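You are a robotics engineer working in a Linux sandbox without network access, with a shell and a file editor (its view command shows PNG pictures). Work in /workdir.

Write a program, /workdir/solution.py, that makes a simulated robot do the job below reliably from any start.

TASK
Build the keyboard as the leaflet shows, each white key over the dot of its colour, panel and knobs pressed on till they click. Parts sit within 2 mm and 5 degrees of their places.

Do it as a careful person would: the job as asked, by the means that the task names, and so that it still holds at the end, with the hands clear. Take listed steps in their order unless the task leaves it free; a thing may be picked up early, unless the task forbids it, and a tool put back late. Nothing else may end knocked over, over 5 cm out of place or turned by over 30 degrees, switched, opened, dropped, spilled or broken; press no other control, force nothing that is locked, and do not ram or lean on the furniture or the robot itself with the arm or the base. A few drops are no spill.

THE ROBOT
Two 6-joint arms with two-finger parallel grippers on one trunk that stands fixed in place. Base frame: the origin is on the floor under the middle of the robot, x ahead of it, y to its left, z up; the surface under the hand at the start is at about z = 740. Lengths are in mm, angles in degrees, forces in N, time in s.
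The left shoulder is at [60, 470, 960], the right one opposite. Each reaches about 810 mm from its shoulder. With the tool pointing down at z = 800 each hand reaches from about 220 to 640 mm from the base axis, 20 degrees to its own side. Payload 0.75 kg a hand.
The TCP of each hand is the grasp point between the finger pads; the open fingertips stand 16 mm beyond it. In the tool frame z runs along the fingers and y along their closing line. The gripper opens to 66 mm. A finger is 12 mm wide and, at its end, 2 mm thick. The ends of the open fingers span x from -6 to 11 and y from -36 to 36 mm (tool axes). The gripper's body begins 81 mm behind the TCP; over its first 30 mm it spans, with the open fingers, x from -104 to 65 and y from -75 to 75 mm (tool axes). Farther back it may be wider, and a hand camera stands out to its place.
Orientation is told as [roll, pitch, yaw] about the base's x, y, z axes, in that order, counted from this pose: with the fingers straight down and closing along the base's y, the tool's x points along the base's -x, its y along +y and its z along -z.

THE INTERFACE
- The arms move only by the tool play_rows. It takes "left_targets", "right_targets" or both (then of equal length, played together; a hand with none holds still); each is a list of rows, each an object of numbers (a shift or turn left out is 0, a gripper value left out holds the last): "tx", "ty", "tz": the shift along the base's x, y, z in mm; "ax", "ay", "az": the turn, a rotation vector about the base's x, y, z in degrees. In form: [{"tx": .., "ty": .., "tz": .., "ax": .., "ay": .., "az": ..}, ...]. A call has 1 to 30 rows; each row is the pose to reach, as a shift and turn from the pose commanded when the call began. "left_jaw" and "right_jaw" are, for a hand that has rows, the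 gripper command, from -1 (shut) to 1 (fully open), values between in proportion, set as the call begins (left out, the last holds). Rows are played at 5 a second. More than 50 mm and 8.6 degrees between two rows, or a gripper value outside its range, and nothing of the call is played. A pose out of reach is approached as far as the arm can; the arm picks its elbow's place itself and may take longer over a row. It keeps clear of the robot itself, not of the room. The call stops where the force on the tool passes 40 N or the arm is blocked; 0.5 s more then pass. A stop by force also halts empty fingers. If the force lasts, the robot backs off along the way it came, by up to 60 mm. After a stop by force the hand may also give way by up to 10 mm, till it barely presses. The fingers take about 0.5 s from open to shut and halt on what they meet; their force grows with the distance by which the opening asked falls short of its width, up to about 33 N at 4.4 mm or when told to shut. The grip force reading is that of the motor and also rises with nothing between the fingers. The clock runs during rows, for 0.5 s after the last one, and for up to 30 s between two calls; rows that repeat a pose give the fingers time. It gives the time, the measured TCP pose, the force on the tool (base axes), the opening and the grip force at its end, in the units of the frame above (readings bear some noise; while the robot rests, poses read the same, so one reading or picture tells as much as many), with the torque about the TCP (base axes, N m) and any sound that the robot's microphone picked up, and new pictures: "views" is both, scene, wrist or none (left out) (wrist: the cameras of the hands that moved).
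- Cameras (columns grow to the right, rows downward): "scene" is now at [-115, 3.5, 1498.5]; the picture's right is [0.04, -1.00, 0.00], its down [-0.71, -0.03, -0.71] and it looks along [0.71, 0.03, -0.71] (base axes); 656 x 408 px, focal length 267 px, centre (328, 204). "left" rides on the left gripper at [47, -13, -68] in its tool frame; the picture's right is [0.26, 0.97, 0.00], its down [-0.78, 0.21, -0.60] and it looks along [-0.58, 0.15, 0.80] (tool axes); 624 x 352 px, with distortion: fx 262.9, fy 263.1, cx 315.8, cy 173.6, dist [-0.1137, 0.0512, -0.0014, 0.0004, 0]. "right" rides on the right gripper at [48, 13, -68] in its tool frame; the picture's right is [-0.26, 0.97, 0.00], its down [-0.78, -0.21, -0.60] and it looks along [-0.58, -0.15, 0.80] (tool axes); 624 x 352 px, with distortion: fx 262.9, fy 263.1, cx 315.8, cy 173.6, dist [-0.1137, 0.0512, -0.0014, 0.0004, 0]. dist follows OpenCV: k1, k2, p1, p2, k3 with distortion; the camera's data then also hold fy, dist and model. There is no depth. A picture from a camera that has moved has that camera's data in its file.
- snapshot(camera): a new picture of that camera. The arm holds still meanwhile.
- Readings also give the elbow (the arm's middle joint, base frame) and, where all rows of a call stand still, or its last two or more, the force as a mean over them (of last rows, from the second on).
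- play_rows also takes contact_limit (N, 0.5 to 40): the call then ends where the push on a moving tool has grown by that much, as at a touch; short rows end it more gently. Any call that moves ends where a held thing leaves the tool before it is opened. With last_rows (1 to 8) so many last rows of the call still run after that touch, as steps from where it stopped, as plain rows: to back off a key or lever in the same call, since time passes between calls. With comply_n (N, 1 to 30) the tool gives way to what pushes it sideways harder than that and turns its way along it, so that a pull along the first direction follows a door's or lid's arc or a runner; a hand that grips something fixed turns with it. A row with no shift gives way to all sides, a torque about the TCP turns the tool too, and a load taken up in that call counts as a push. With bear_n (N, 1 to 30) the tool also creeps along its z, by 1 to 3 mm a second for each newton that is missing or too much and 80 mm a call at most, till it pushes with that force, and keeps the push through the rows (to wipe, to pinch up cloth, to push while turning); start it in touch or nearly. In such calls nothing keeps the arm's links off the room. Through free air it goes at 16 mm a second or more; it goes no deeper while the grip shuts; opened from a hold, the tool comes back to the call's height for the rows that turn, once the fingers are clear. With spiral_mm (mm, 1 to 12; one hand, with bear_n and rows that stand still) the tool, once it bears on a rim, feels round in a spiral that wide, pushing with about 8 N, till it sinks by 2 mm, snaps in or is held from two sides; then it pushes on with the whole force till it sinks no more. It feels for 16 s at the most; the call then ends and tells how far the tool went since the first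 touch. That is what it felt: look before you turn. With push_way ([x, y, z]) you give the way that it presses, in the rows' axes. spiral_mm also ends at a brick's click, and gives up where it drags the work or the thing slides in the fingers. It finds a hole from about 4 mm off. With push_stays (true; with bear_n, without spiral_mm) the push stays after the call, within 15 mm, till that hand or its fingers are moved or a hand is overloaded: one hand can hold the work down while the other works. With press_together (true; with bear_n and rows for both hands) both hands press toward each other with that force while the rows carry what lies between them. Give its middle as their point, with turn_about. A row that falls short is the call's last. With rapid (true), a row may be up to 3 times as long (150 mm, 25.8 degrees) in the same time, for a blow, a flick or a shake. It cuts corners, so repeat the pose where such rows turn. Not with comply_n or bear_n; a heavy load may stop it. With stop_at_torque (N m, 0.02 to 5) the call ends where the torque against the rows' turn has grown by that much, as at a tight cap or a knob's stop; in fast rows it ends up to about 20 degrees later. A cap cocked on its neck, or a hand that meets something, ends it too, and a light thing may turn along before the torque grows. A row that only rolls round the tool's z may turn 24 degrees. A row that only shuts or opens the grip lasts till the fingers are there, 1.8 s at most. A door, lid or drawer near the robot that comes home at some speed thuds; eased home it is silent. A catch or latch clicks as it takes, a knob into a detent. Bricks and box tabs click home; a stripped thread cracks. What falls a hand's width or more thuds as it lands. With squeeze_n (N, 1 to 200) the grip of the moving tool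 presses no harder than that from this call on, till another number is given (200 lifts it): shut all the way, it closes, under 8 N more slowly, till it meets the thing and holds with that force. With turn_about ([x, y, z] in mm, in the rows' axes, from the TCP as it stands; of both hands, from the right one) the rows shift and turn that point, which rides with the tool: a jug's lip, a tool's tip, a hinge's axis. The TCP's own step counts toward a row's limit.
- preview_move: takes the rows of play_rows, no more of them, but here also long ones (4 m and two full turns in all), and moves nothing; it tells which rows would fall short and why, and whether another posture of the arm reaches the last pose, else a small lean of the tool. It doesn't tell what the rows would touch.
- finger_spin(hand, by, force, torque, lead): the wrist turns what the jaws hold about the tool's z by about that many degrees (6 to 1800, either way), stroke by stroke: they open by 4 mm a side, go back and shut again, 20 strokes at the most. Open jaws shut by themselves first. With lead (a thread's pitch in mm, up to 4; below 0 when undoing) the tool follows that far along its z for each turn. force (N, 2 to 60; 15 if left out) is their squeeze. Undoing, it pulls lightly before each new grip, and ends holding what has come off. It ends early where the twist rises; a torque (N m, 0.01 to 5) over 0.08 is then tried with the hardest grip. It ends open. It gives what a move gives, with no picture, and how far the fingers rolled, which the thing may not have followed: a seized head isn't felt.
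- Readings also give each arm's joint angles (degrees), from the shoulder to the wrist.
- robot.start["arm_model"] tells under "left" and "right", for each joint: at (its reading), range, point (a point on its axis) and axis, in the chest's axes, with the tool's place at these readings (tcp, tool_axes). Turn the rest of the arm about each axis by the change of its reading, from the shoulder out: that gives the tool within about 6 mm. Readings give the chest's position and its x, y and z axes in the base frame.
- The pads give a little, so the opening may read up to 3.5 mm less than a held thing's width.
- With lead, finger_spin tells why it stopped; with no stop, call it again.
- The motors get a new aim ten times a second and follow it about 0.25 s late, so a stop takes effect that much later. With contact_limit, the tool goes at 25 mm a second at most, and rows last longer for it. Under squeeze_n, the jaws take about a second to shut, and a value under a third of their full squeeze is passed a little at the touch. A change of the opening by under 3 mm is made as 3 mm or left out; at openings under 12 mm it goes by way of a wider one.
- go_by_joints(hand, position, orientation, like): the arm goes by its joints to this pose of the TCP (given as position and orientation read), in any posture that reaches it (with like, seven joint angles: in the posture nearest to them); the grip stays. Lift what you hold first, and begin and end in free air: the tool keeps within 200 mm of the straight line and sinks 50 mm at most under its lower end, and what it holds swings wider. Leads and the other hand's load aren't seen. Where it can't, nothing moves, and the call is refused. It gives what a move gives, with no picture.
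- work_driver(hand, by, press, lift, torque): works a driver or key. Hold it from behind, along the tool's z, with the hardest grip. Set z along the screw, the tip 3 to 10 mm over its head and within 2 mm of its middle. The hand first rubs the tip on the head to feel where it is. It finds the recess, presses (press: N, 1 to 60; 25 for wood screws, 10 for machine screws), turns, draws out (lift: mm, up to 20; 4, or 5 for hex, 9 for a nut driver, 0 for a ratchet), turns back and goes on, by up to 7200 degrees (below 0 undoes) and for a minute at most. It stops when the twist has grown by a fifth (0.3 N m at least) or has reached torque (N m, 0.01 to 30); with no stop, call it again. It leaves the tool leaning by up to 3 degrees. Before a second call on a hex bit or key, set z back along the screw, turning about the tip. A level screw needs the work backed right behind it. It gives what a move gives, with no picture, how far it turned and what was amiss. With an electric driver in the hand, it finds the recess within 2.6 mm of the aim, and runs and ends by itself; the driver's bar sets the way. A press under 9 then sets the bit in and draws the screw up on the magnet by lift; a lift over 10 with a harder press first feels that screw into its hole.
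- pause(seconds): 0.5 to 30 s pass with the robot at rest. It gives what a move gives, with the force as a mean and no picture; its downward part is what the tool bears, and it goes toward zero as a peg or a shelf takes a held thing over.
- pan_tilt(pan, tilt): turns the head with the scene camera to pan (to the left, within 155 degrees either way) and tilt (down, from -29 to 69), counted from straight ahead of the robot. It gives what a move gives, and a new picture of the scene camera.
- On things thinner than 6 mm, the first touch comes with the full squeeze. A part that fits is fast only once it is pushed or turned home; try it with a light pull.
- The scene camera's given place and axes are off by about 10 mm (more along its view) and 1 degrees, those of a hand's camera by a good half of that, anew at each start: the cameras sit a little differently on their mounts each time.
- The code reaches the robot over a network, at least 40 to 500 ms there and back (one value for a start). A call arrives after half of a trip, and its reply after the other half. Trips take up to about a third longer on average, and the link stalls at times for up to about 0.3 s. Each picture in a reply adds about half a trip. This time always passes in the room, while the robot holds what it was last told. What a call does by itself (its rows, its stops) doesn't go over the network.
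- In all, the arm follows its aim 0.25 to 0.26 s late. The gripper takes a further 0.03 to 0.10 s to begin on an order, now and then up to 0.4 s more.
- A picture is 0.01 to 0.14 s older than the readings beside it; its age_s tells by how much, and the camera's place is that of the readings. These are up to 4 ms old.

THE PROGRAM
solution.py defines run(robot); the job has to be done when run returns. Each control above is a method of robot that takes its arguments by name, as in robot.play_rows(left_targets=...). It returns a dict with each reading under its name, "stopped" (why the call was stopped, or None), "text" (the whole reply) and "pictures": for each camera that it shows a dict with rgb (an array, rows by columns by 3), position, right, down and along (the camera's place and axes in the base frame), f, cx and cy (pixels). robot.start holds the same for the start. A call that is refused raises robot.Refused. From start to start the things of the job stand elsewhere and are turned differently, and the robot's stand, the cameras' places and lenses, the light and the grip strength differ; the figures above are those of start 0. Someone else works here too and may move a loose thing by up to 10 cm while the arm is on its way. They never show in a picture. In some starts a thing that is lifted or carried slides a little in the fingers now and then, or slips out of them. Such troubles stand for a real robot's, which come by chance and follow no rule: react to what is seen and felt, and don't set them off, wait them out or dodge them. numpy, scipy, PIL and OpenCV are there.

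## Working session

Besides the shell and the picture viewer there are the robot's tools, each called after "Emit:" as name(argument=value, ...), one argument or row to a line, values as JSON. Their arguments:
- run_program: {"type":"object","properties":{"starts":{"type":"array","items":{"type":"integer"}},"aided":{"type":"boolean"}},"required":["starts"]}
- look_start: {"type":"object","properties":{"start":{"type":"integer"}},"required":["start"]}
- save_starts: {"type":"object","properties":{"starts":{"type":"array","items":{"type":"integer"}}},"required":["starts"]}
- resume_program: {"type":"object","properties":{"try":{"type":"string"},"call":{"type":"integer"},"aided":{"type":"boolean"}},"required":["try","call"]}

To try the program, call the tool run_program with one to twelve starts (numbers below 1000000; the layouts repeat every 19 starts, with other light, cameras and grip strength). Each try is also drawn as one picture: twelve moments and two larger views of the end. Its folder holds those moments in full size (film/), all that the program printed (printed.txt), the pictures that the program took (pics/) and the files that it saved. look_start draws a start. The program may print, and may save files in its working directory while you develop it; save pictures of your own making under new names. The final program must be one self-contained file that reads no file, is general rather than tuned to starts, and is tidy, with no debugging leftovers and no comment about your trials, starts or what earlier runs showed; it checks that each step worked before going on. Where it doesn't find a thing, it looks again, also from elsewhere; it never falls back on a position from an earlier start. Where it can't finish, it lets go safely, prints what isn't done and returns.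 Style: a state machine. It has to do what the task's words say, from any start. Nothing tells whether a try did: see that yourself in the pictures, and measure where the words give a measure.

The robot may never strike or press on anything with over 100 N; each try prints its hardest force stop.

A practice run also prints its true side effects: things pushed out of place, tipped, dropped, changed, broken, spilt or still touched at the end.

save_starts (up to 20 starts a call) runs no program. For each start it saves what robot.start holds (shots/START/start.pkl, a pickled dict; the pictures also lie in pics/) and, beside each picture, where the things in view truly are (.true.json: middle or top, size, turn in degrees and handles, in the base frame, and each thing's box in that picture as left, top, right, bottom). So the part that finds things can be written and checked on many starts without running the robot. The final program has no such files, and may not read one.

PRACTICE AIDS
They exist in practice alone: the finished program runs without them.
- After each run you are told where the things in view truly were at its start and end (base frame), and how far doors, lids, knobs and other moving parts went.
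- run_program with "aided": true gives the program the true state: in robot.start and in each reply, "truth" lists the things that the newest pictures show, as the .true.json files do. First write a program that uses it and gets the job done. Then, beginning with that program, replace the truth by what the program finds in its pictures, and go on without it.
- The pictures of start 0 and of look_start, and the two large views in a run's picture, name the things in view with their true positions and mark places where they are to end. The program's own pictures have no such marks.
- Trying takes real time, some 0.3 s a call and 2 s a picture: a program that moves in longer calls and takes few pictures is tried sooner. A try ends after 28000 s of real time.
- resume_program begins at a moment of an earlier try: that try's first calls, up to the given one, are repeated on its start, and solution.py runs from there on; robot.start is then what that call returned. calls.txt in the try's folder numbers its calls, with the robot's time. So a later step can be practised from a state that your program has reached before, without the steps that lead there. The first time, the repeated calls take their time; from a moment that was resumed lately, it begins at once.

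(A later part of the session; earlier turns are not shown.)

```bash
cd /workdir; cat src/50_calibration.py src/60_finding.py
```

```text
# ---------------------------------------------------------------- calibration

def redness(view):
    red, green, blue = cv2.split(view.rgb)
    return (np.clip((red - 1.75 * np.maximum(green, blue) - 5) / 10, -1, 1) * view.free).astype(np.float32)


def spot_case(view):
    """The case's rough pose in a picture of the whole table, or None."""
    evidence = redness(view)
    _, _, stats, centres = cv2.connectedComponentsWithStats(cv2.dilate(np.uint8(evidence > 0), np.ones((5, 5))))
    found = []
    for centre in centres[1:][stats[1:, 4] > 150]:
        x, y, _ = view.ground(centre, MAT_Z + 25)
        if 200 < x < 800 and abs(y) < 600:
            poses = [shift(x, y, MAT_Z + 10.5) @ turn('z', yaw) @ shift(-64, -23) for yaw in range(-40, 41, 5)]
            for reach in (30, 5):
                best = match(view, evidence, CASE_LAYERS, poses, reach, margin=12)[0]
                poses = [best[1] @ shift(64, 23) @ turn('z', yaw) @ shift(-64, -23) for yaw in range(-6, 7)]
            found += [best] if best[1][0, 3] > 250 else []
    score, pose = max(found, key=lambda result: result[0], default=(0, None))
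    return pose if score > 500 * (view.f / 270) ** 2 else None


def fit_case_from_afar(view, guess):
    """Fits the case in a picture of a camera whose pose is known only roughly."""
    evidence = redness(view)
    for reach, yaws in ((90, range(-12, 13, 3)), (10, range(-3, 4))):
        poses = [guess @ shift(64, 23, z) @ turn('z', yaw) @ shift(-64, -23) for yaw in yaws for z in (-14, 0, 14)]
        guess = match(view, evidence, CASE_LAYERS, poses, reach, margin=12)[0][1]
    random, best = np.random.default_rng(0), None
    for attempt in range(14):
        start = guess @ shift(64, 23) @ twist(random.normal(size=6) * (3, 3, 5, 2.5, 2.5, 1) * bool(attempt)) @ shift(-64, -23)
        fit = Fit([(view, CASE, ())], guess, (15, 15, 15, 5, 5, 5), (10, 7, 5, 3, 2, 2), start)
        best = fit if best is None or fit.count > best.count else best
        if best.share > 0.5 and attempt > 2:
            break
    return best


def fit_mount(arm, views):
    """Finds where the camera sits from the fingers' outlines. Tells whether it did."""
    for view in views:
        view.pose, view.free = MOUNTS[arm.side], view.inside
    sights = [(view, FingerOutline(view.width), ()) for view in views]
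    random, best = np.random.default_rng(0), None
    for attempt in range(60):
        start = twist(random.normal(size=6) * (5, 4, 6, 0.3, 0.3, 0.3) * bool(attempt))
        fit = Fit(sights, SAME, (5, 5, 7, 1, 1, 1), (30, 20, 10, 5, 3, 2, 2), start)
        best = fit if best is None or fit.count > best.count else best
        if best.share > 0.7 and attempt > 5:
            break
    arm.mount = inv(best.pose) @ MOUNTS[arm.side]
    return best.share > 0.5


class Calibration:
    """Finds the case's pose and the errors of the joints' readings from the hand cameras' sights of the case."""
    SPREAD = np.r_[30, 30, 1.0, 0.1, 0.1, 3, np.tile(np.r_[[2.5] * 6, 0.8, 0.5, 0.8, 0.3, 0.3, 0.3], 2)]

    def __init__(self, arms, case):
        self.arms, self.guess, self.case = arms, case, case
        self.values, self.sights = np.zeros(30), []

    def add(self, arm, view, fit):
        floor = np.diag(np.array([0.3, 0.3, 0.3, 0.07, 0.07, 0.07]) ** 2)
        spread = 2 * np.linalg.inv(fit.information + 1e-4 * np.eye(6)) + floor
        self.sights.append((arm, view.joints, inv(view.pose) @ fit.pose, np.linalg.inv(np.linalg.cholesky(spread))))

    def misfit(self, values):
        self.case = self.guess @ twist(values[:6])
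        for arm, own in zip(self.arms, values[6:].reshape(2, 12)):
            arm.offsets, arm.seat = own[:6], twist(own[6:])
        errors = [weight @ untwist(inv(arm.tool_at(q) @ arm.mount @ seen) @ self.case) for arm, q, seen, weight in self.sights]
        return np.r_[np.ravel(errors), values / self.SPREAD]

    def solve(self):
        self.values = least_squares(self.misfit, self.values, loss='soft_l1', f_scale=2, max_nfev=25).x
        return self.misfit(self.values)[:6 * len(self.sights)].reshape(-1, 6)


# ---------------------------------------------------------------- finding the loose parts

# How much of the red, green and blue light each key's dot takes away.
DOTS = [(0.28, 1.18, 1.29), (0.06, 0.49, 0.95), (0.03, 0.14, 0.85), (0.87, 0.49, 0.89),
        (1.07, 0.40, 0.42), (1.02, 0.79, 0.38), (0.63, 0.97, 0.43), (0.01, 0.26, 0.19)]
PALE = WHITE_KEYS + [STRIP, PANEL]
TIPPED = {BLACK_KEY: (90, -90), WHEEL: (68, -68), KNOB: (90,), STRIP: (), PANEL: (),
          **{key: (25, -25, 90, -90, 180) for key in WHITE_KEYS}}
SPIN_AXIS = {KNOB: 2, WHEEL: 1}


class Thing:
    """A part that was seen. `sure` is false for a white key whose dot has not been read."""

    def __init__(self, shape, pose, quality, sure=True, distance=0.0, square=True):
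        self.shape, self.pose, self.quality, self.sure = shape, squared(shape, pose) if square else pose, quality, sure
        self.rank = quality + 0.2 * sure - distance / 1500

    @property
    def middle(self):
        return apply(self.pose, self.shape.middle)

    @property
    def bottom(self):
        return apply(self.pose, self.shape.corners)[:, 2].min()

    @property
    def on_stand(self):
        return self.shape in (STRIP, PANEL, WHEEL) and self.pose[2, 2] > 0.98 and self.bottom > MAT_Z + (-3 if self.shape is WHEEL else 4)

    def overlaps(self, other):
        core = self.shape.middle + np.linspace(-0.4, 0.4, 21)[:, None] * (self.shape.high - self.shape.low) * longest(self.shape)
        return (other.shape.depth(apply(inv(other.pose) @ self.pose, core)) > -2).mean() > 0.25


def longest(shape):
    return np.eye(3)[np.argmax(shape.high - shape.low)]


def squared(shape, pose):
    """Of the poses in which a symmetric part looks the same, the plainest."""
    if shape in (STRIP, WHEEL) and pose[1, 1] < 0:
        pose = pose @ turn('z', 180)
    if shape is WHEEL:
        return pose @ turn('y', np.degrees(np.arctan2(pose[2, 0], pose[2, 2])))
    if shape is KNOB:
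        way = pose[0, :2] if abs(pose[2, 2]) > 0.8 else (pose[2, 1], -pose[2, 0])
        return pose @ turn('z', heading(way))
    return pose


def resting(shape, axes, x, y, floor):
    """The pose with these axes whose middle is over a point and whose lowest corner is on a floor."""
    middle = apply(axes, shape.middle)
    return shift(x - middle[0], y - middle[1], floor - apply(axes, shape.corners)[:, 2].min()) @ axes


def freedom(shape, pose, across, height, tilt, yaw):
    """A spread that is given for level and upright ways, in the shape's own frame."""
    upright = pose[2, :3] ** 2
    spread = np.r_[across ** (1 - upright) * height ** upright, tilt ** (1 - upright) * yaw ** upright]
    if shape in SPIN_AXIS:
        spread[3 + SPIN_AXIS[shape]] = 0.001
    return spread


def dot_mismatch(view, shape, pose):
    """How unlike its own dot the colour at a white key's dot is (under 1: like it), or None if it isn't in sight."""
    dot, plain = (view.project(apply(pose, np.c_[circle(x, 0, 5.8, 16), np.full(16, 15.7)])) for x in (-18.1, 1.0))
    ray = apply(inv(pose), view.pose[:3, 3]) - (-18.1, 0, 15.7)
    if view.is_free(dot).mean() < 0.7 or ray[2] < 0.35 * norm(ray):
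        return None
    white, colour = (np.median(view.colours(pixels[None])[0], 0) for pixels in (plain, dot[view.is_free(dot)]))
    taken, own = np.log(np.maximum(white, 1) / np.maximum(colour, 1)) + 1e-6, DOTS[WHITE_KEYS.index(shape)]
    return max(angle_between(taken, own) / 14, abs(np.log(norm(taken) / norm(own))) / 0.75)


class Search:
    """Finds parts in one view: light and dark patches are matched with outlines, then fitted edge by edge."""

    def __init__(self, view, known, area, floor=MAT_Z - 3):
        self.view, self.known, self.floor, self.hints = view, list(known), floor, []
        self.scale = view.f / norm(view.ground(view.centre - (0, 50), floor) - view.pose[:3, 3])
        ground = view.ground(np.indices(view.free.shape)[::-1].transpose(1, 2, 0), floor + 8)
        self.open = view.free * area(ground) * (norm(ground - view.pose[:3, 3]) < 1.8 * (view.pose[2, 3] - floor))
        for shape, pose in self.known:
            self.cover(shape, pose)
        red, green, blue = cv2.split(cv2.GaussianBlur(view.rgb, (0, 0), 0.7).clip(8, 255))
        usual = np.median(green[self.open > 0]) if self.open.any() else 128
        around = cv2.medianBlur(np.uint8(np.where(self.open > 0, green, usual)), min(int(70 * self.scale), 120) * 2 + 1)
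        contrast = np.log(green / around)
        warmth, greenness = np.log((red + 10) / (blue + 10)), np.log((green + 10) / np.sqrt((red + 10) * (blue + 10)))
        mat = (self.open > 0) & (np.abs(warmth) < 0.2) & (np.abs(contrast) < 0.1)
        warmth -= np.median(warmth[mat]) if mat.sum() > 2000 else 0
        grey = np.minimum((0.32 - np.abs(warmth - 0.03)) / 0.06, (0.11 - np.abs(greenness - 0.02)) / 0.03)
        self.light = np.minimum((contrast - 0.15) / 0.08, grey).clip(-1, 1).astype(np.float32)
        self.dark = np.minimum((-0.4 - contrast) / 0.3, grey + 1).clip(-1, 1).astype(np.float32)

    def cover(self, shape, pose):
        self.open[cv2.dilate(self.view.paint(np.zeros_like(self.open), shape, pose), np.ones((5, 5))) > 0] = 0

    def patches(self, evidence):
        """The place and area of each patch that nothing known explains, the largest first."""
        solid = cv2.morphologyEx(np.uint8(evidence > 0) * self.open, cv2.MORPH_OPEN, np.ones((int(2.5 * self.scale) + 2,) * 2))
        count, labels, stats, centres = cv2.connectedComponentsWithStats(solid)
        for k in sorted(range(1, count), key=lambda k: -stats[k, 4]):
            place = self.view.ground(centres[k], self.floor + 15)
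            away = place - self.view.pose[:3, 3]
            area = stats[k, 4] * (away @ self.view.pose[:3, 2]) ** 3 / self.view.f ** 2 / -away[2]
            if area > 90:
                yield place, area

    def outlines(self, shape, poses, reach):
        evidence = (self.light if shape in PALE else self.dark) * self.open
        return match(self.view, evidence, [(shape, 1)], poses, int(reach * self.scale) + 1, top_only=shape in PALE)

    def fill(self, shape, pose):
        """The part of the outline that is in sight, and the part of that which has the shape's tone."""
        stamp = self.view.paint(np.zeros_like(self.open), shape, pose, top_only=shape in PALE) * self.open > 0
        pixels = self.view.project(apply(pose, shape.samples[:, :3]))
        seen = self.view.is_free(pixels).mean() * stamp.any()
        if shape is KNOB:
            evidence = np.maximum(self.light, self.dark) if (self.dark[stamp] > 0).sum() > 0.06 * stamp.sum() else self.dark
        else:
            evidence = self.light if shape in PALE else self.dark
        return seen, (evidence[stamp] > -0.5).sum() / (stamp.sum() + 1)

    def fit(self, shape, pose, tries=3):
        """The thing that a guess leads to. One view tells height and tilt only for the pale parts."""
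        spread = freedom(shape, pose, 8, 6, 5, 5) if shape in PALE else freedom(shape, pose, 8, 0.1, 0.3, 5)
        near = [item for item in self.known if norm(apply(item[1], item[0].middle) - pose[:3, 3]) < 60 + norm(item[0].high - item[0].low)]
        fit = best_fit([(self.view, shape, near)], pose, spread, np.minimum(spread, (3, 1, 1, 2, 1, 1)), tries, (6, 4, 2.5, 2))
        seen, fill = self.fill(shape, fit.pose)
        quality, sure = (fit.share + fit.ends) / 2 * min(1, seen + 0.1) * min(1, fill / 0.7), True
        if shape in WHITE_KEYS:
            mismatch = dot_mismatch(self.view, shape, fit.pose)
            sure = mismatch is not None and mismatch < 1
            quality *= 1 - 0.05 * mismatch if sure else 0.5 if fit.pose[2, 2] > 0.6 else 0.9
        thing = Thing(shape, fit.pose, quality, sure, norm(fit.pose[:3, 3] - self.view.pose[:3, 3]))
        thing.quality *= self.floor - 16 < thing.bottom < self.floor + 45
        return thing

    def explain(self, shapes, model, place, reach, turns, lift=0):
        """Finds where a model's outline fits near a place, then tries the shapes there, first level, then tipped."""
        poses = [resting(model, turn('z', yaw), *place[:2], self.floor + lift) for yaw in turns]
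        score, pose = max(self.outlines(model, poses, reach), key=lambda result: result[0], default=(0, None))
        seen, fill = self.fill(model, pose) if score > 0 else (0, 0)
        if seen < 0.6 or fill < 0.5:
            return []
        middle, yaws = apply(pose, model.middle), heading(pose[:3, 0]) + np.linspace(-0.6, 0.6, 5) * turns.step
        things = []
        for rolls in ((0,), TIPPED[model]):
            guesses = []
            for shape, roll, back in itertools.product(shapes, rolls, (0, 180)):
                poses = [resting(shape, turn('z', yaw + back) @ turn('x', roll), *middle[:2], self.floor + lift)
                         for yaw in yaws[::1 + (len(rolls) > 2)]]
                for score, pose in self.outlines(shape, poses, 12)[:1]:
                    mismatch = dot_mismatch(self.view, shape, pose) if shape in WHITE_KEYS else None
                    guesses.append((score * (1 if mismatch is None else 2 if mismatch < 1.5 else 0.8), shape, pose))
            guesses.sort(key=lambda guess: -guess[0])
            things += [self.fit(shape, pose) for _, shape, pose in guesses[:2 * len(rolls)]]
            if any(thing.quality > 0.7 for thing in things):
                break
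        return things

    def light_things(self, place, area, shapes):
        things, whites = [], [shape for shape in shapes if shape in WHITE_KEYS]
        if KNOB in shapes and area < 300:
            things.append(self.fit(KNOB, resting(KNOB, SAME, *place[:2], self.floor)))
        if PANEL in shapes and area > 4000:
            things += self.explain([PANEL], PANEL, place, 50, range(0, 180, 5), 8)
        if whites and 500 < area and not any(thing.quality > 0.7 for thing in things):
            things += self.explain(whites, WHITE_KEYS[1], place, 40, range(0, 360, 7))
        if STRIP in shapes and 500 < area and not any(thing.quality > 0.7 for thing in things):
            things += self.explain([STRIP], STRIP, place, 60, range(0, 180, 4), 8)
        return things

    def dark_things(self, place, area, shapes):
        things = []
        if BLACK_KEY in shapes and area > 200:
            things += self.explain([BLACK_KEY], BLACK_KEY, place, 30, range(0, 360, 10))
        if WHEEL in shapes and 300 < area < 3000 and not any(thing.quality > 0.7 for thing in things):
            things += self.explain([WHEEL], WHEEL, place, 15, range(0, 180, 10), 5)
        if KNOB in shapes and 150 < area < 600 and not any(thing.quality > 0.5 for thing in things):
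            things += self.explain([KNOB], KNOB, place, 10, range(0, 180, 30))
        return things

    def find(self, shapes):
        """The things of these shapes. Patches left unexplained become hints."""
        found = []
        for evidence, explain in ((self.light, self.light_things), (self.dark, self.dark_things)):
            tried = []
            while len(tried) < 16:
                patch = next((patch for patch in self.patches(evidence) if all(norm(patch[0] - old) > 3 for old in tried)), None)
                if patch is None:
                    break
                tried.append(patch[0])
                best = max(explain(*patch, shapes), key=lambda thing: thing.quality, default=None)
                if best is not None and best.quality > 0.5:
                    found.append(best)
                    self.known.append((best.shape, best.pose))
                    self.cover(best.shape, best.pose)
                else:
                    self.hints.append(patch)
        return found


class Bench:
    """What is known of the table: the case, the parts fitted to it, the loose parts and unexplained patches."""

    def __init__(self, case):
        self.case, self.fitted, self.things, self.hints, self.stands, self.failed = case, [], [], [], [], []
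        self.missing = [STRIP, *WHITE_KEYS, *[BLACK_KEY] * 5, WHEEL, PANEL, *[KNOB] * 3]

    def area(self, points):
        points = apply(inv(self.case), points)
        return (points[..., 0] > -165) & (points[..., 0] < 250) & (np.abs(points[..., 1]) < 600)

    def fixtures(self):
        return [(CASE_HULL, self.case)] + [(shape, self.case) for shape in self.fitted]

    def observe(self, view):
        """Brings the list of loose things up to date with a view."""
        search = Search(view, self.fixtures(), self.area)
        pool, settled = [], []
        for thing in self.things:
            seen, fill = search.fill(thing.shape, thing.pose)
            again = [search.fit(thing.shape, thing.pose)] if seen > 0.6 else []
            pool += [other for other in again if other.quality > 0.5] + [thing] * int(seen < 0.5 or fill > 0.45)
            settled += [other for other in again if other.quality > 0.8 and other.sure]
        for thing in settled:
            search.cover(thing.shape, thing.pose)
        fresh = search.find(list(dict.fromkeys(self.missing)))
        self.things = []
        for thing in sorted(pool + fresh, key=lambda thing: -thing.rank):
            twins = sum(other.shape is thing.shape and other.sure for other in self.things)
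            if twins < self.missing.count(thing.shape) + (not thing.sure) and not any(
                    thing.overlaps(other) or other.overlaps(thing) for other in self.things):
                self.things.append(thing)
        self.hints = [hint for hint in self.hints if all(norm(hint[0] - new[0]) > 25 for new in search.hints)] + search.hints

    def odd_places(self):
        """Where the largest patches lie that belong to no known thing."""
        hints = [hint for hint in self.hints
                 if all(thing.shape.depth(apply(inv(thing.pose), hint[0])) < -15 for thing in self.things)]
        return [place for place, _ in sorted(hints, key=lambda hint: -hint[1])[:5]]

    def measure(self, thing, side, above):
        """Fixes a thing's pose from two views. Tells whether it was found in both."""
        shape, others = thing.shape, self.surroundings(self.case) + [
            (other.shape, other.pose) for other in self.things if other is not thing and norm(other.middle - thing.middle) < 130]
        spread, middle = freedom(shape, thing.pose, 6, 6, 5, 5), shift(*thing.middle)
        guesses = [thing.pose] + [middle @ turn('z', 180) @ inv(middle) @ thing.pose] * (shape is BLACK_KEY)
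        both = max((best_fit([(side, shape, others), (above, shape, others)], guess, spread, spread * 0.35, 6, (8, 5, 4, 3))
                    for guess in guesses), key=lambda fit: fit.merit)
        pose, exact = self.settled(shape, both.pose)
        spread = freedom(shape, pose, 3, *((0.1, 0.2) if exact else (0.7, 1)), 2)
        fits = [best_fit([(view, shape, others)], pose, spread, spread * 0.4, 4) for view in (side, above)]
        thing.pose = squared(shape, fits[1].pose)
        return min(fit.share for fit in fits) > 0.35 and norm(fits[0].pose[:3, 3] - fits[1].pose[:3, 3]) < 4

    def settled(self, shape, pose):
        """A pose that is nearly flat on the mat, the table or a stand, made exactly so; and whether it was."""
        local = inv(self.case) @ pose
        up = np.round(local[2, :3]) * (np.abs(local[2, :3]).max() > np.cos(np.radians(3.5 if shape in PALE else 6)))
        if up.any():
            axes = frame((0, 0, 0), Rotation.align_vectors([(0, 0, 1)], [local[:3, :3] @ up])[0].as_matrix() @ local[:3, :3])
            middle = apply(local, shape.middle)
            for floor in (MAT_LEVEL, MAT_LEVEL + TABLE_Z - MAT_Z)[::1 if shape is not WHEEL else 9]:
                flat = resting(shape, axes, *middle[:2], floor)
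                if abs(apply(flat, shape.middle)[2] - middle[2]) < (1.2 if shape is WHEEL else 3):
                    return self.case @ flat, True
        return pose, False

    def surroundings(self, case):
        return [(shape, case) for shape in (CASE, *self.fitted)]

    def fit_case(self, view, guess, others):
        """The case's pose in a close view, from its own edges and those of the parts on it; or None."""
        items = self.surroundings(guess)
        sights = [(view, shape, [item for item in items if item[0] is not shape] + others) for shape, _ in items]
        fit = best_fit(sights, guess, (3, 3, 3, 1, 1, 1), (1.5, 1.5, 1, 0.2, 0.2, 0.2), 3)
        return fit.pose if fit.share > 0.35 and fit.count > 40 else None

    def take(self, thing):
        self.things.remove(thing)
        if thing.on_stand:
            self.stands.append((STANDS[thing.shape], thing.pose))

    def install(self, shape, slot):
        self.missing.remove(shape)
        self.fitted.append(shape.moved(slot))
```

```bash
cd /workdir; cat src/70_planning.py
```

```text
# ---------------------------------------------------------------- grips and plans

class Step:
    """One part of the leaflet and its place. Heights count from there: `meet` is where its holes meet their pins."""

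    def __init__(self, name, shape, place, hover, meet, yaws=(0,), pressed=False):
        self.name, self.shape, self.hover, self.meet, self.pressed = name, shape, hover, meet, pressed
        self.slots = np.array([shift(*place) @ turn('z', yaw) for yaw in yaws])


STEPS = [Step('contact strip', STRIP, (73, 0, 0), 13, 8),
         *[Step(f'{colour} key', key, (20, y, RAIL_Z), 20.5, PIN_Z - RAIL_Z) for colour, key, y in
           zip(('red', 'orange', 'yellow', 'green', 'teal', 'blue', 'purple', 'pink'), WHITE_KEYS, FRONT_PINS)],
         *[Step(f'black key {k + 1}', BLACK_KEY, (44, y, RAIL_Z), 20, PIN_Z - RAIL_Z) for k, y in enumerate(BLACK_PINS)],
         Step('wheel', WHEEL, (33.7, 122.3, 22.5), 30, 9, (0, 180)),
         Step('panel', PANEL, (128, 0, DECK_Z), 25, 20.2, pressed=True),
         *[Step(f'knob {k + 1}', KNOB, (128, y, 35.5), 16.5, 11.8, range(0, 360, 15), True) for k, y in enumerate(SHAFTS)]]

PRESS_POINTS = {PANEL: [(2, 30), (2, -30)]}


def seating(shape, pose):
    """How far a part with this pose in its slot's frame is off sideways, and how high its highest end stands."""
    reach = np.array([[-0.4], [0.4]]) * (shape.high - shape.low) * longest(shape) * (shape not in SPIN_AXIS)
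    moves = apply(pose, shape.middle + reach) - shape.middle - reach
    return norm(moves[:, :2]).max(), moves[:, 2].max()


# Stretches that can be pinched: their axes, the places along x, their extent in y and z.
STRETCHES = {BLACK_KEY: [(SAME, (4, 16, 28, 38), -5.6, 5.6, 0, 26.8), (SAME, (58,), -5.9, 5.9, 0, 15.8)],
             STRIP: [(turn('z', 90), (-70, -45, -22, 0, 22, 45, 70), -6.9, 6.9, 0, 5.9)],
             PANEL: [(turn('z', 90), (-75, -50, -25, 0, 24, 50, 75), -17.3, 36.7, 0, 7.7)],
             KNOB: [(turn('z', yaw), (0,), -9.6, 9.6, 0, 15.6) for yaw in range(0, 180, 15)],
             WHEEL: [(SAME, (0,), -6.7, 6.7, -19.8, 19.8)],
             **{key: [(SAME, (-22, -8, 4), -11, 11, 0, 15.7),
                      (SAME, (26, 39, 52, 66, 80), *key.solids[1].corners[[0, 2], 1], 0, 15.7)] for key in WHITE_KEYS}}
# Grips that show the part and its pins to the camera: places, camera sides, least, best and greatest lean.
FITTING = {BLACK_KEY: ((28,), (180,), 12, 30, 42), STRIP: ((-22, 0, 22), (0, 180), -15, 5, 30),
           PANEL: ((-75, -25, 0, 24), (0, 180), -15, 22, 42), KNOB: ((0,), (0, 180), 0, 25, 42),
           WHEEL: ((0,), (0, 180), -30, 22, 42), **{key: ((52,), (180,), 22, 32, 42) for key in WHITE_KEYS}}
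LEANS = (-40, -30, -15, 0, 12, 22, 28, 33, 38, 42)
SKEWED = 40.0
GRIP = np.dtype([('pose', float, (4, 4)), ('site', float, (4, 4)), ('width', float), ('opening', float),
                 ('cost', float), ('fitting', float)])
# The greatest turns about the upright and about the part's length, for parts that lie too far off for a square grip.
SKEWS = {STRIP: (25, 28), PANEL: (18, 5), KNOB: (0, 25), WHEEL: (25, 15), **{key: (56, 38) for key in (BLACK_KEY, *WHITE_KEYS)}}
STANDS = {STRIP: Shape([box(-32, 32, y - 5, y + 5, -9, -2) for y in (-60, 60)], step=99),
          PANEL: Shape([box(-44, 24, y - 5, y + 5, -9, -2) for y in (-60, 60)], step=99),
          WHEEL: Shape([box(-16, 16, -15, 15, -22, 5)], step=99)}
PINS = Shape([box(x - 1.7, x + 1.7, y - 1.7, y + 1.7, 0, PIN_Z) for x, ys in
              ((20, FRONT_PINS), (44, BLACK_PINS), (102, REAR_PINS + BLACK_PINS)) for y in ys], step=99)
HAND = hand_points(0)
HAND_SPREADING = hand_points(1) - HAND
HAND_MARGIN = np.clip((8 - HAND[:, 2]) * 0.09, 0, 8)


def hands(tools, widths, which=slice(None)):
    """The points of the hand at many poses and openings."""
    points = HAND[which] + np.reshape(widths, (-1, 1, 1)) * HAND_SPREADING[which]
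    return points @ tools[:, :3, :3].transpose(0, 2, 1) + tools[:, None, :3, 3]


def apart(poses, pose):
    return norm((poses - pose)[:, :3].reshape(-1, 12) * np.tile((50, 50, 50, 1), 3))


def stretch_grips(shape, index, roll, random=None):
    """Ways to pinch a stretch that lies rolled by some angle: the square ones, or skewed ones drawn at random.

    A grip's site has its y across the pinch and its z toward the hand.
    """
    axes, places, *extent = STRETCHES[shape][index]
    fit_places, fit_sides, least, best, greatest = FITTING[shape]
    corners = apply(turn('x', -roll), box(0, 1, *extent).corners)
    (_, y0, z0), (_, y1, z1) = corners.min(0), corners.max(0)
    full, skewed = min(9.5, z1 - z0 - 0.6), random is not None
    if skewed:
        (most_yaw, most_tilt), beyond = SKEWS[shape], 3 * (shape not in SPIN_AXIS)
        x, side, lean, yaw, tilt, depth = random.uniform((places[0] - beyond, 0, -50, -most_yaw, -most_tilt, min(5, full)),
                                                         (places[-1] + beyond, 360, 50, most_yaw, most_tilt, full),
                                                         (12000 // len(STRETCHES[shape]), 6)).T
        side = side // 180 * 180
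    else:
        x, side, lean, yaw, tilt, depth = np.array(list(itertools.product(places, (0, 180), LEANS, [0], [0], [full]))).T
    fitting = np.isin(x, fit_places) & np.isin(side, fit_sides) & (least <= lean) & (lean <= greatest) & (roll == 0)
    depth = np.where(fitting & (shape in WHITE_KEYS), 6.5, depth)
    grips = np.zeros(len(x), GRIP)
    site, pose = np.tile(SAME, (2, len(x), 1, 1))
    site[:, 0, 3], site[:, 1, 3], site[:, 2, 3] = x, (y0 + y1) / 2, z1 - depth / 2
    pose[:, :3, :3] = Rotation.from_euler('XZY', np.c_[tilt, yaw + side, lean + 180], degrees=True).as_matrix()
    pose[:, 2, 3] = 4.85 * np.abs(pose[:, 2, 0]) - depth / 2
    grips['site'] = axes @ turn('x', roll) @ site
    grips['pose'] = grips['site'] @ pose @ shift(*np.negative(TIP))
    grips['width'] = y1 - y0
    slant = 14 * np.abs(pose[:, 0, 1]) + 6 * np.abs(pose[:, 2, 1])
    grips['opening'] = np.minimum((y1 - y0 + slant) / np.abs(pose[:, 1, 1]) + 13, OPEN)
    off_balance = np.abs(x - apply(inv(axes), shape.middle)[0] + 8 * (shape in WHITE_KEYS) + 4 * (shape is BLACK_KEY)) / 45
    grips['cost'] = off_balance + np.abs(lean - 12) / 70 + SKEWED * skewed + np.hypot(yaw, tilt) / 9 + (full - depth) / 2
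    grips['fitting'] = np.where(fitting, off_balance + np.abs(lean - best) / 30, np.inf)
    return grips


def straddling(shape, grips):
    """Those grips whose open fingers are clear of the part."""
    return grips[[shape.depth(hands(grip['pose'][None], grip['opening'] - 2, HAND[:, 2] > -8)).max() < -0.5 for grip in grips]]


@functools.cache
def square_grips(shape, index, roll):
    return straddling(shape, stretch_grips(shape, index, roll))


def upward(shape, pose):
    """The stretches and their rolls that face up in this pose."""
    ways = {(index, roll): (pose @ stretch[0] @ turn('x', roll))[2, 2]
            for index, stretch in enumerate(STRETCHES[shape]) for roll in (0, 90, 180, -90)}
    return [way for way in ways if ways[way] > max(ways.values()) - 0.05]


def grips_from_above(shape, pose):
    return np.concatenate([square_grips(shape, *way) for way in upward(shape, pose)])


class Relief:
    """The heights of all that stands on the table, save one thing, in the case's frame."""

    def __init__(self, bench, but=None):
        self.into = shift(300, 750) @ inv(bench.case)
        self.heights = np.full((1500, 700), -99, np.float32)
        loose = [thing for thing in bench.things if thing is not but]
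        stands = bench.stands + [(STANDS[thing.shape], thing.pose) for thing in bench.things if thing.on_stand]
        for items, margin in (([(shape, bench.case) for shape in (CASE, PINS, *bench.fitted)], 0),
                              ([(thing.shape, thing.pose) for thing in loose] + stands, 2)):
            layer = np.full_like(self.heights, -99)
            solids = [apply(self.into @ pose, solid.corners) for shape, pose in items for solid in shape.solids]
            for corners in sorted(solids, key=lambda corners: corners[:, 2].max()):
                fill_hull(layer, corners[:, :2], float(corners[:, 2].max() + margin))
            self.heights = np.maximum(self.heights, cv2.dilate(layer, np.ones((2 * margin + 1,) * 2)))
        self.heights[:, 545:] = np.maximum(self.heights[:, 545:], 1.7 * np.arange(155) - 20)

    def room(self, points, floor=-99.0):
        """How far points lie above what is under them."""
        points = apply(self.into, points)
        column, row = (np.clip(np.round(points[..., k]), 0, size).astype(int) for k, size in ((0, 699), (1, 1499)))
        return points[..., 2] - np.maximum(self.heights[row, column], floor)

    def cost(self, arm, tools, widths, floor):
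        """The strain of each pose; infinite where it is out of reach or the hand touches something as it opens or shuts."""
        costs = arm.strain(tools)
        for width in widths:
            index = np.flatnonzero(np.isfinite(costs))
            for part in np.array_split(index, len(index) // 500 + 1):
                room = self.room(hands(tools[part], np.broadcast_to(width, len(tools))[part]), floor)
                costs[part] += np.where(room.min(1) > 0, 0.25 * (HAND_MARGIN - room).max(1).clip(0), np.inf)
        return costs


STAGES = np.array([shift(x, y, MAT_LEVEL) @ turn('z', yaw) for x in range(-90, 190, 22)
                   for y in range(-310, 370, 28) for yaw in range(-180, 180, 15)])
RANDOM_TURNS = np.array([frame((0, 0, 0), axes) for axes in Rotation.random(700, random_state=0).as_matrix()])


class Planner:
    """Finds how a thing gets to its place: at once, by way of a spot on the mat, or through the other hand."""

    def __init__(self, arms, bench, step, thing):
        self.arms, self.bench, self.step, self.thing, self.shape = arms, bench, step, thing, thing.shape
        self.relief = Relief(bench, thing)
        self.upright = grips_from_above(self.shape, SAME)
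        self.spots = self.favourite = self.tool = None

    def placings(self, arm, poses, widths):
        """For each grip: the cost of fitting the part with it, the slot, and the lowest height at which it can let go."""
        best = np.full((len(poses), 3), np.inf)
        for height in np.arange(1.5, max(self.step.meet - 3.4, 2), 0.5):
            for k, slot in enumerate(self.step.slots):
                tools = self.bench.case @ slot @ shift(z=height) @ poses
                costs = self.relief.cost(arm, tools, (widths, np.minimum(widths + 7, OPEN)), MAT_LEVEL) + height / 10 + 0.3 * (k > 0)
                better = costs < best[:, 0]
                best[better] = np.c_[costs, np.full((len(poses), 2), (k, height))][better]
            if np.isfinite(best[:, 0]).all() or self.shape is KNOB:
                break
        return best

    def fitting(self):
        """Each arm with the grips in which it can fit the part, and their costs."""
        found = []
        for arm in self.arms:
            grips = self.upright[np.isfinite(self.upright['fitting'])]
            grips['cost'] = grips['fitting'] + self.placings(arm, grips['pose'], grips['width'])[:, 0]
            found.append((arm, grips[np.isfinite(grips['cost'])]))
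        return found

    def picks(self, arm, grips):
        """Those grips in which the arm can take the thing where it lies, the cheapest first."""
        floor = min(apply(inv(self.bench.case) @ self.thing.pose, self.shape.corners)[:, 2].min(), MAT_LEVEL) + 0.5
        narrow = grips[grips['opening'] < OPEN]
        narrow['opening'] -= 5
        narrow['cost'] += 0.7
        grips = np.concatenate([grips, narrow])
        tools = self.thing.pose @ grips['pose']
        grips['cost'] += self.relief.cost(arm, tools, (grips['opening'], grips['width']), floor)
        for failed in self.bench.failed:
            grips['cost'] += 1.0 * (apart(tools, failed) < 6)
        if self.favourite is not None:
            grips['cost'] += np.minimum(apart(tools, self.tool) / 40, 1) if arm is self.favourite else 2
        return straddling(self.shape, np.sort(grips[np.isfinite(grips['cost'])], order='cost')[:400])

    def skewed_picks(self):
        picks, random = [np.zeros(0, GRIP)] * 2, np.random.default_rng(0)
        for _ in range(25):
            grips = np.concatenate([stretch_grips(self.shape, *way, random) for way in upward(self.shape, self.thing.pose)])
            picks = [np.concatenate([old, self.picks(arm, grips[np.isfinite(arm.strain(self.thing.pose @ grips['pose']))])])
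                     for arm, old in zip(self.arms, picks)]
            if sum(map(len, picks)) > 100:
                break
        return [np.sort(grips, order='cost') for grips in picks]

    def free_spots(self, axes):
        """Poses with these axes in which the part lies on the mat, well clear of everything."""
        rest = resting(self.shape, axes, 0, 0, 0)
        low, high = (f(apply(rest, self.shape.corners), 0) + margin for f, margin in ((np.min, -9), (np.max, 9)))
        print_ = np.array([(x, y, 0) for x in np.linspace(low[0], high[0], int((high - low)[0] / 12) + 2)
                           for y in np.linspace(low[1], high[1], int((high - low)[1] / 12) + 2)])
        points = print_ @ STAGES[:, :3, :3].transpose(0, 2, 1) + STAGES[:, None, :3, 3]
        on_mat = ((points[..., :2] > (-122, -350)) & (points[..., :2] < (220, 395))).all((1, 2))
        free = self.relief.room(apply(self.bench.case, points[on_mat])).min(1) > 0
        return self.bench.case @ STAGES[on_mat][free] @ rest

    def good_spots(self):
        """Spots from which the upright part can go straight to its place, and the costs of that."""
        if self.spots is None:
            spots = self.free_spots(SAME)[::24 if self.shape is KNOB else 1]
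            spots = spots[spots[:, 1, 1] > 0.1] if self.shape is STRIP else spots
            costs = np.full(len(spots), np.inf)
            for arm, grips in self.fitting:
                for grip in np.sort(grips, order='cost')[::len(grips) // 8 + 1]:
                    costs = np.minimum(costs, grip['cost'] + self.relief.cost(
                        arm, spots @ grip['pose'], [grip['opening'] + 6], MAT_LEVEL))
            slot = apply(self.bench.case, self.step.slots[0, :3, 3])
            costs += norm(spots[:, :3, 3] - slot) / 400
            self.spots = spots[np.isfinite(costs)], costs[np.isfinite(costs)]
        return self.spots

    def staging(self, arm, pose, width, spots, costs):
        """The cost and the spot for laying the part down from this grip."""
        costs = costs + arm.strain(spots @ pose) + np.abs(arm.solve(spots @ pose) - arm.solve(self.thing.pose @ pose)).max(1) / 250
        order = np.argsort(costs)[:min(np.isfinite(costs).sum(), 60)]
        order = order[np.isfinite(self.relief.cost(arm, spots[order] @ pose, [min(width + 12, OPEN)], MAT_LEVEL - 1))]
        return (costs[order[0]], spots[order[0]]) if len(order) else (np.inf, None)

    def hand_over(self, giver, pose, width):
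        """The cost, the part's pose and the other hand's grip for passing the part on from this grip."""
        taker, best = self.arms[1 - self.arms.index(giver)], (np.inf, None, None)
        grips = self.upright[(self.upright['pose'][:, :3, 2] @ pose[:3, 2] < 0.3) & (self.upright['cost'] < 1.6)]
        gaps = cKDTree(hands(pose[None], width + 10)[0]).query(hands(grips['pose'], grips['opening']))[0]
        grips = grips[(gaps > 4 + 2.5 * HAND_MARGIN).all(1)]
        poses = np.concatenate([shift(x, y, TRAVEL_Z + 55) @ RANDOM_TURNS @ shift(*-self.shape.middle)
                                for x, y in ((330, -60), (330, 60), (400, 0))])

        def comfort(arm, tools):
            return arm.strain(tools, 30) + 2 * np.clip(tools[:, 2, 2] + 0.5, 0, None) + np.where(arm.sign * tools[:, 1, 2] > 0.2, 0, np.inf)

        giving = comfort(giver, poses @ pose)
        poses, giving = poses[np.isfinite(giving)], giving[np.isfinite(giving)]
        for grip in np.sort(grips, order='cost')[:12 * bool(len(poses))]:
            costs = giving + comfort(taker, poses @ grip['pose']) + grip['cost']
            k = np.argmin(costs)
            if costs[k] < best[0] and np.isfinite(self.staging(taker, grip['pose'], grip['width'], *self.any_spots(SAME))[0]):
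                best = costs[k], poses[k], grip
        return best

    def any_spots(self, axes):
        """All free spots, those in the open and near the middle first."""
        spots = self.free_spots(axes)[::5]
        crowd = [-self.relief.room(apply(spot, np.c_[circle(*self.shape.middle[:2], 70, 16), np.zeros(16)]), MAT_LEVEL).clip(-20, 0).mean()
                 for spot in spots]
        return spots, np.array(crowd) / 5 + np.abs(spots[:, 1, 3]) / 300

    def first_grip(self, favourite=None, tool=None):
        """The cost, the arm and the grip with which to take the thing up. An arm that is at a pose already is favoured."""
        self.favourite, self.tool, level = favourite, tool, self.thing.pose[2, 2] > 0.7
        offers = []
        if level and self.thing.sure:
            offers = [(picks[0]['cost'], arm, picks[0]) for arm, grips in self.fitting for picks in [self.picks(arm, grips)] if len(picks)]
        if offers:
            return min(offers, key=lambda offer: offer[0])
        picks = [self.picks(arm, grips_from_above(self.shape, self.thing.pose)) for arm in self.arms]
        ways = [(30, lambda arm, grip: 5 + self.staging(arm, grip['pose'], grip['width'], *self.good_spots())[0])] * int(level)
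        ways += [(6, lambda arm, grip: 15 + self.hand_over(arm, grip['pose'], grip['width'])[0])]
        if not any(map(len, picks)):
            picks, ways = self.skewed_picks(), []
        for count, way in ways + [(1, lambda arm, grip: 25)]:
            offers = [(grip['cost'] + way(arm, grip), arm, grip) for arm, grips in zip(self.arms, picks)
                      for grip in [*grips[:count], *grips[count::len(grips) // count + 1]]]
            best = min(offers, key=lambda offer: offer[0], default=(np.inf, None, None))
            if np.isfinite(best[0]):
                break
        return best
```

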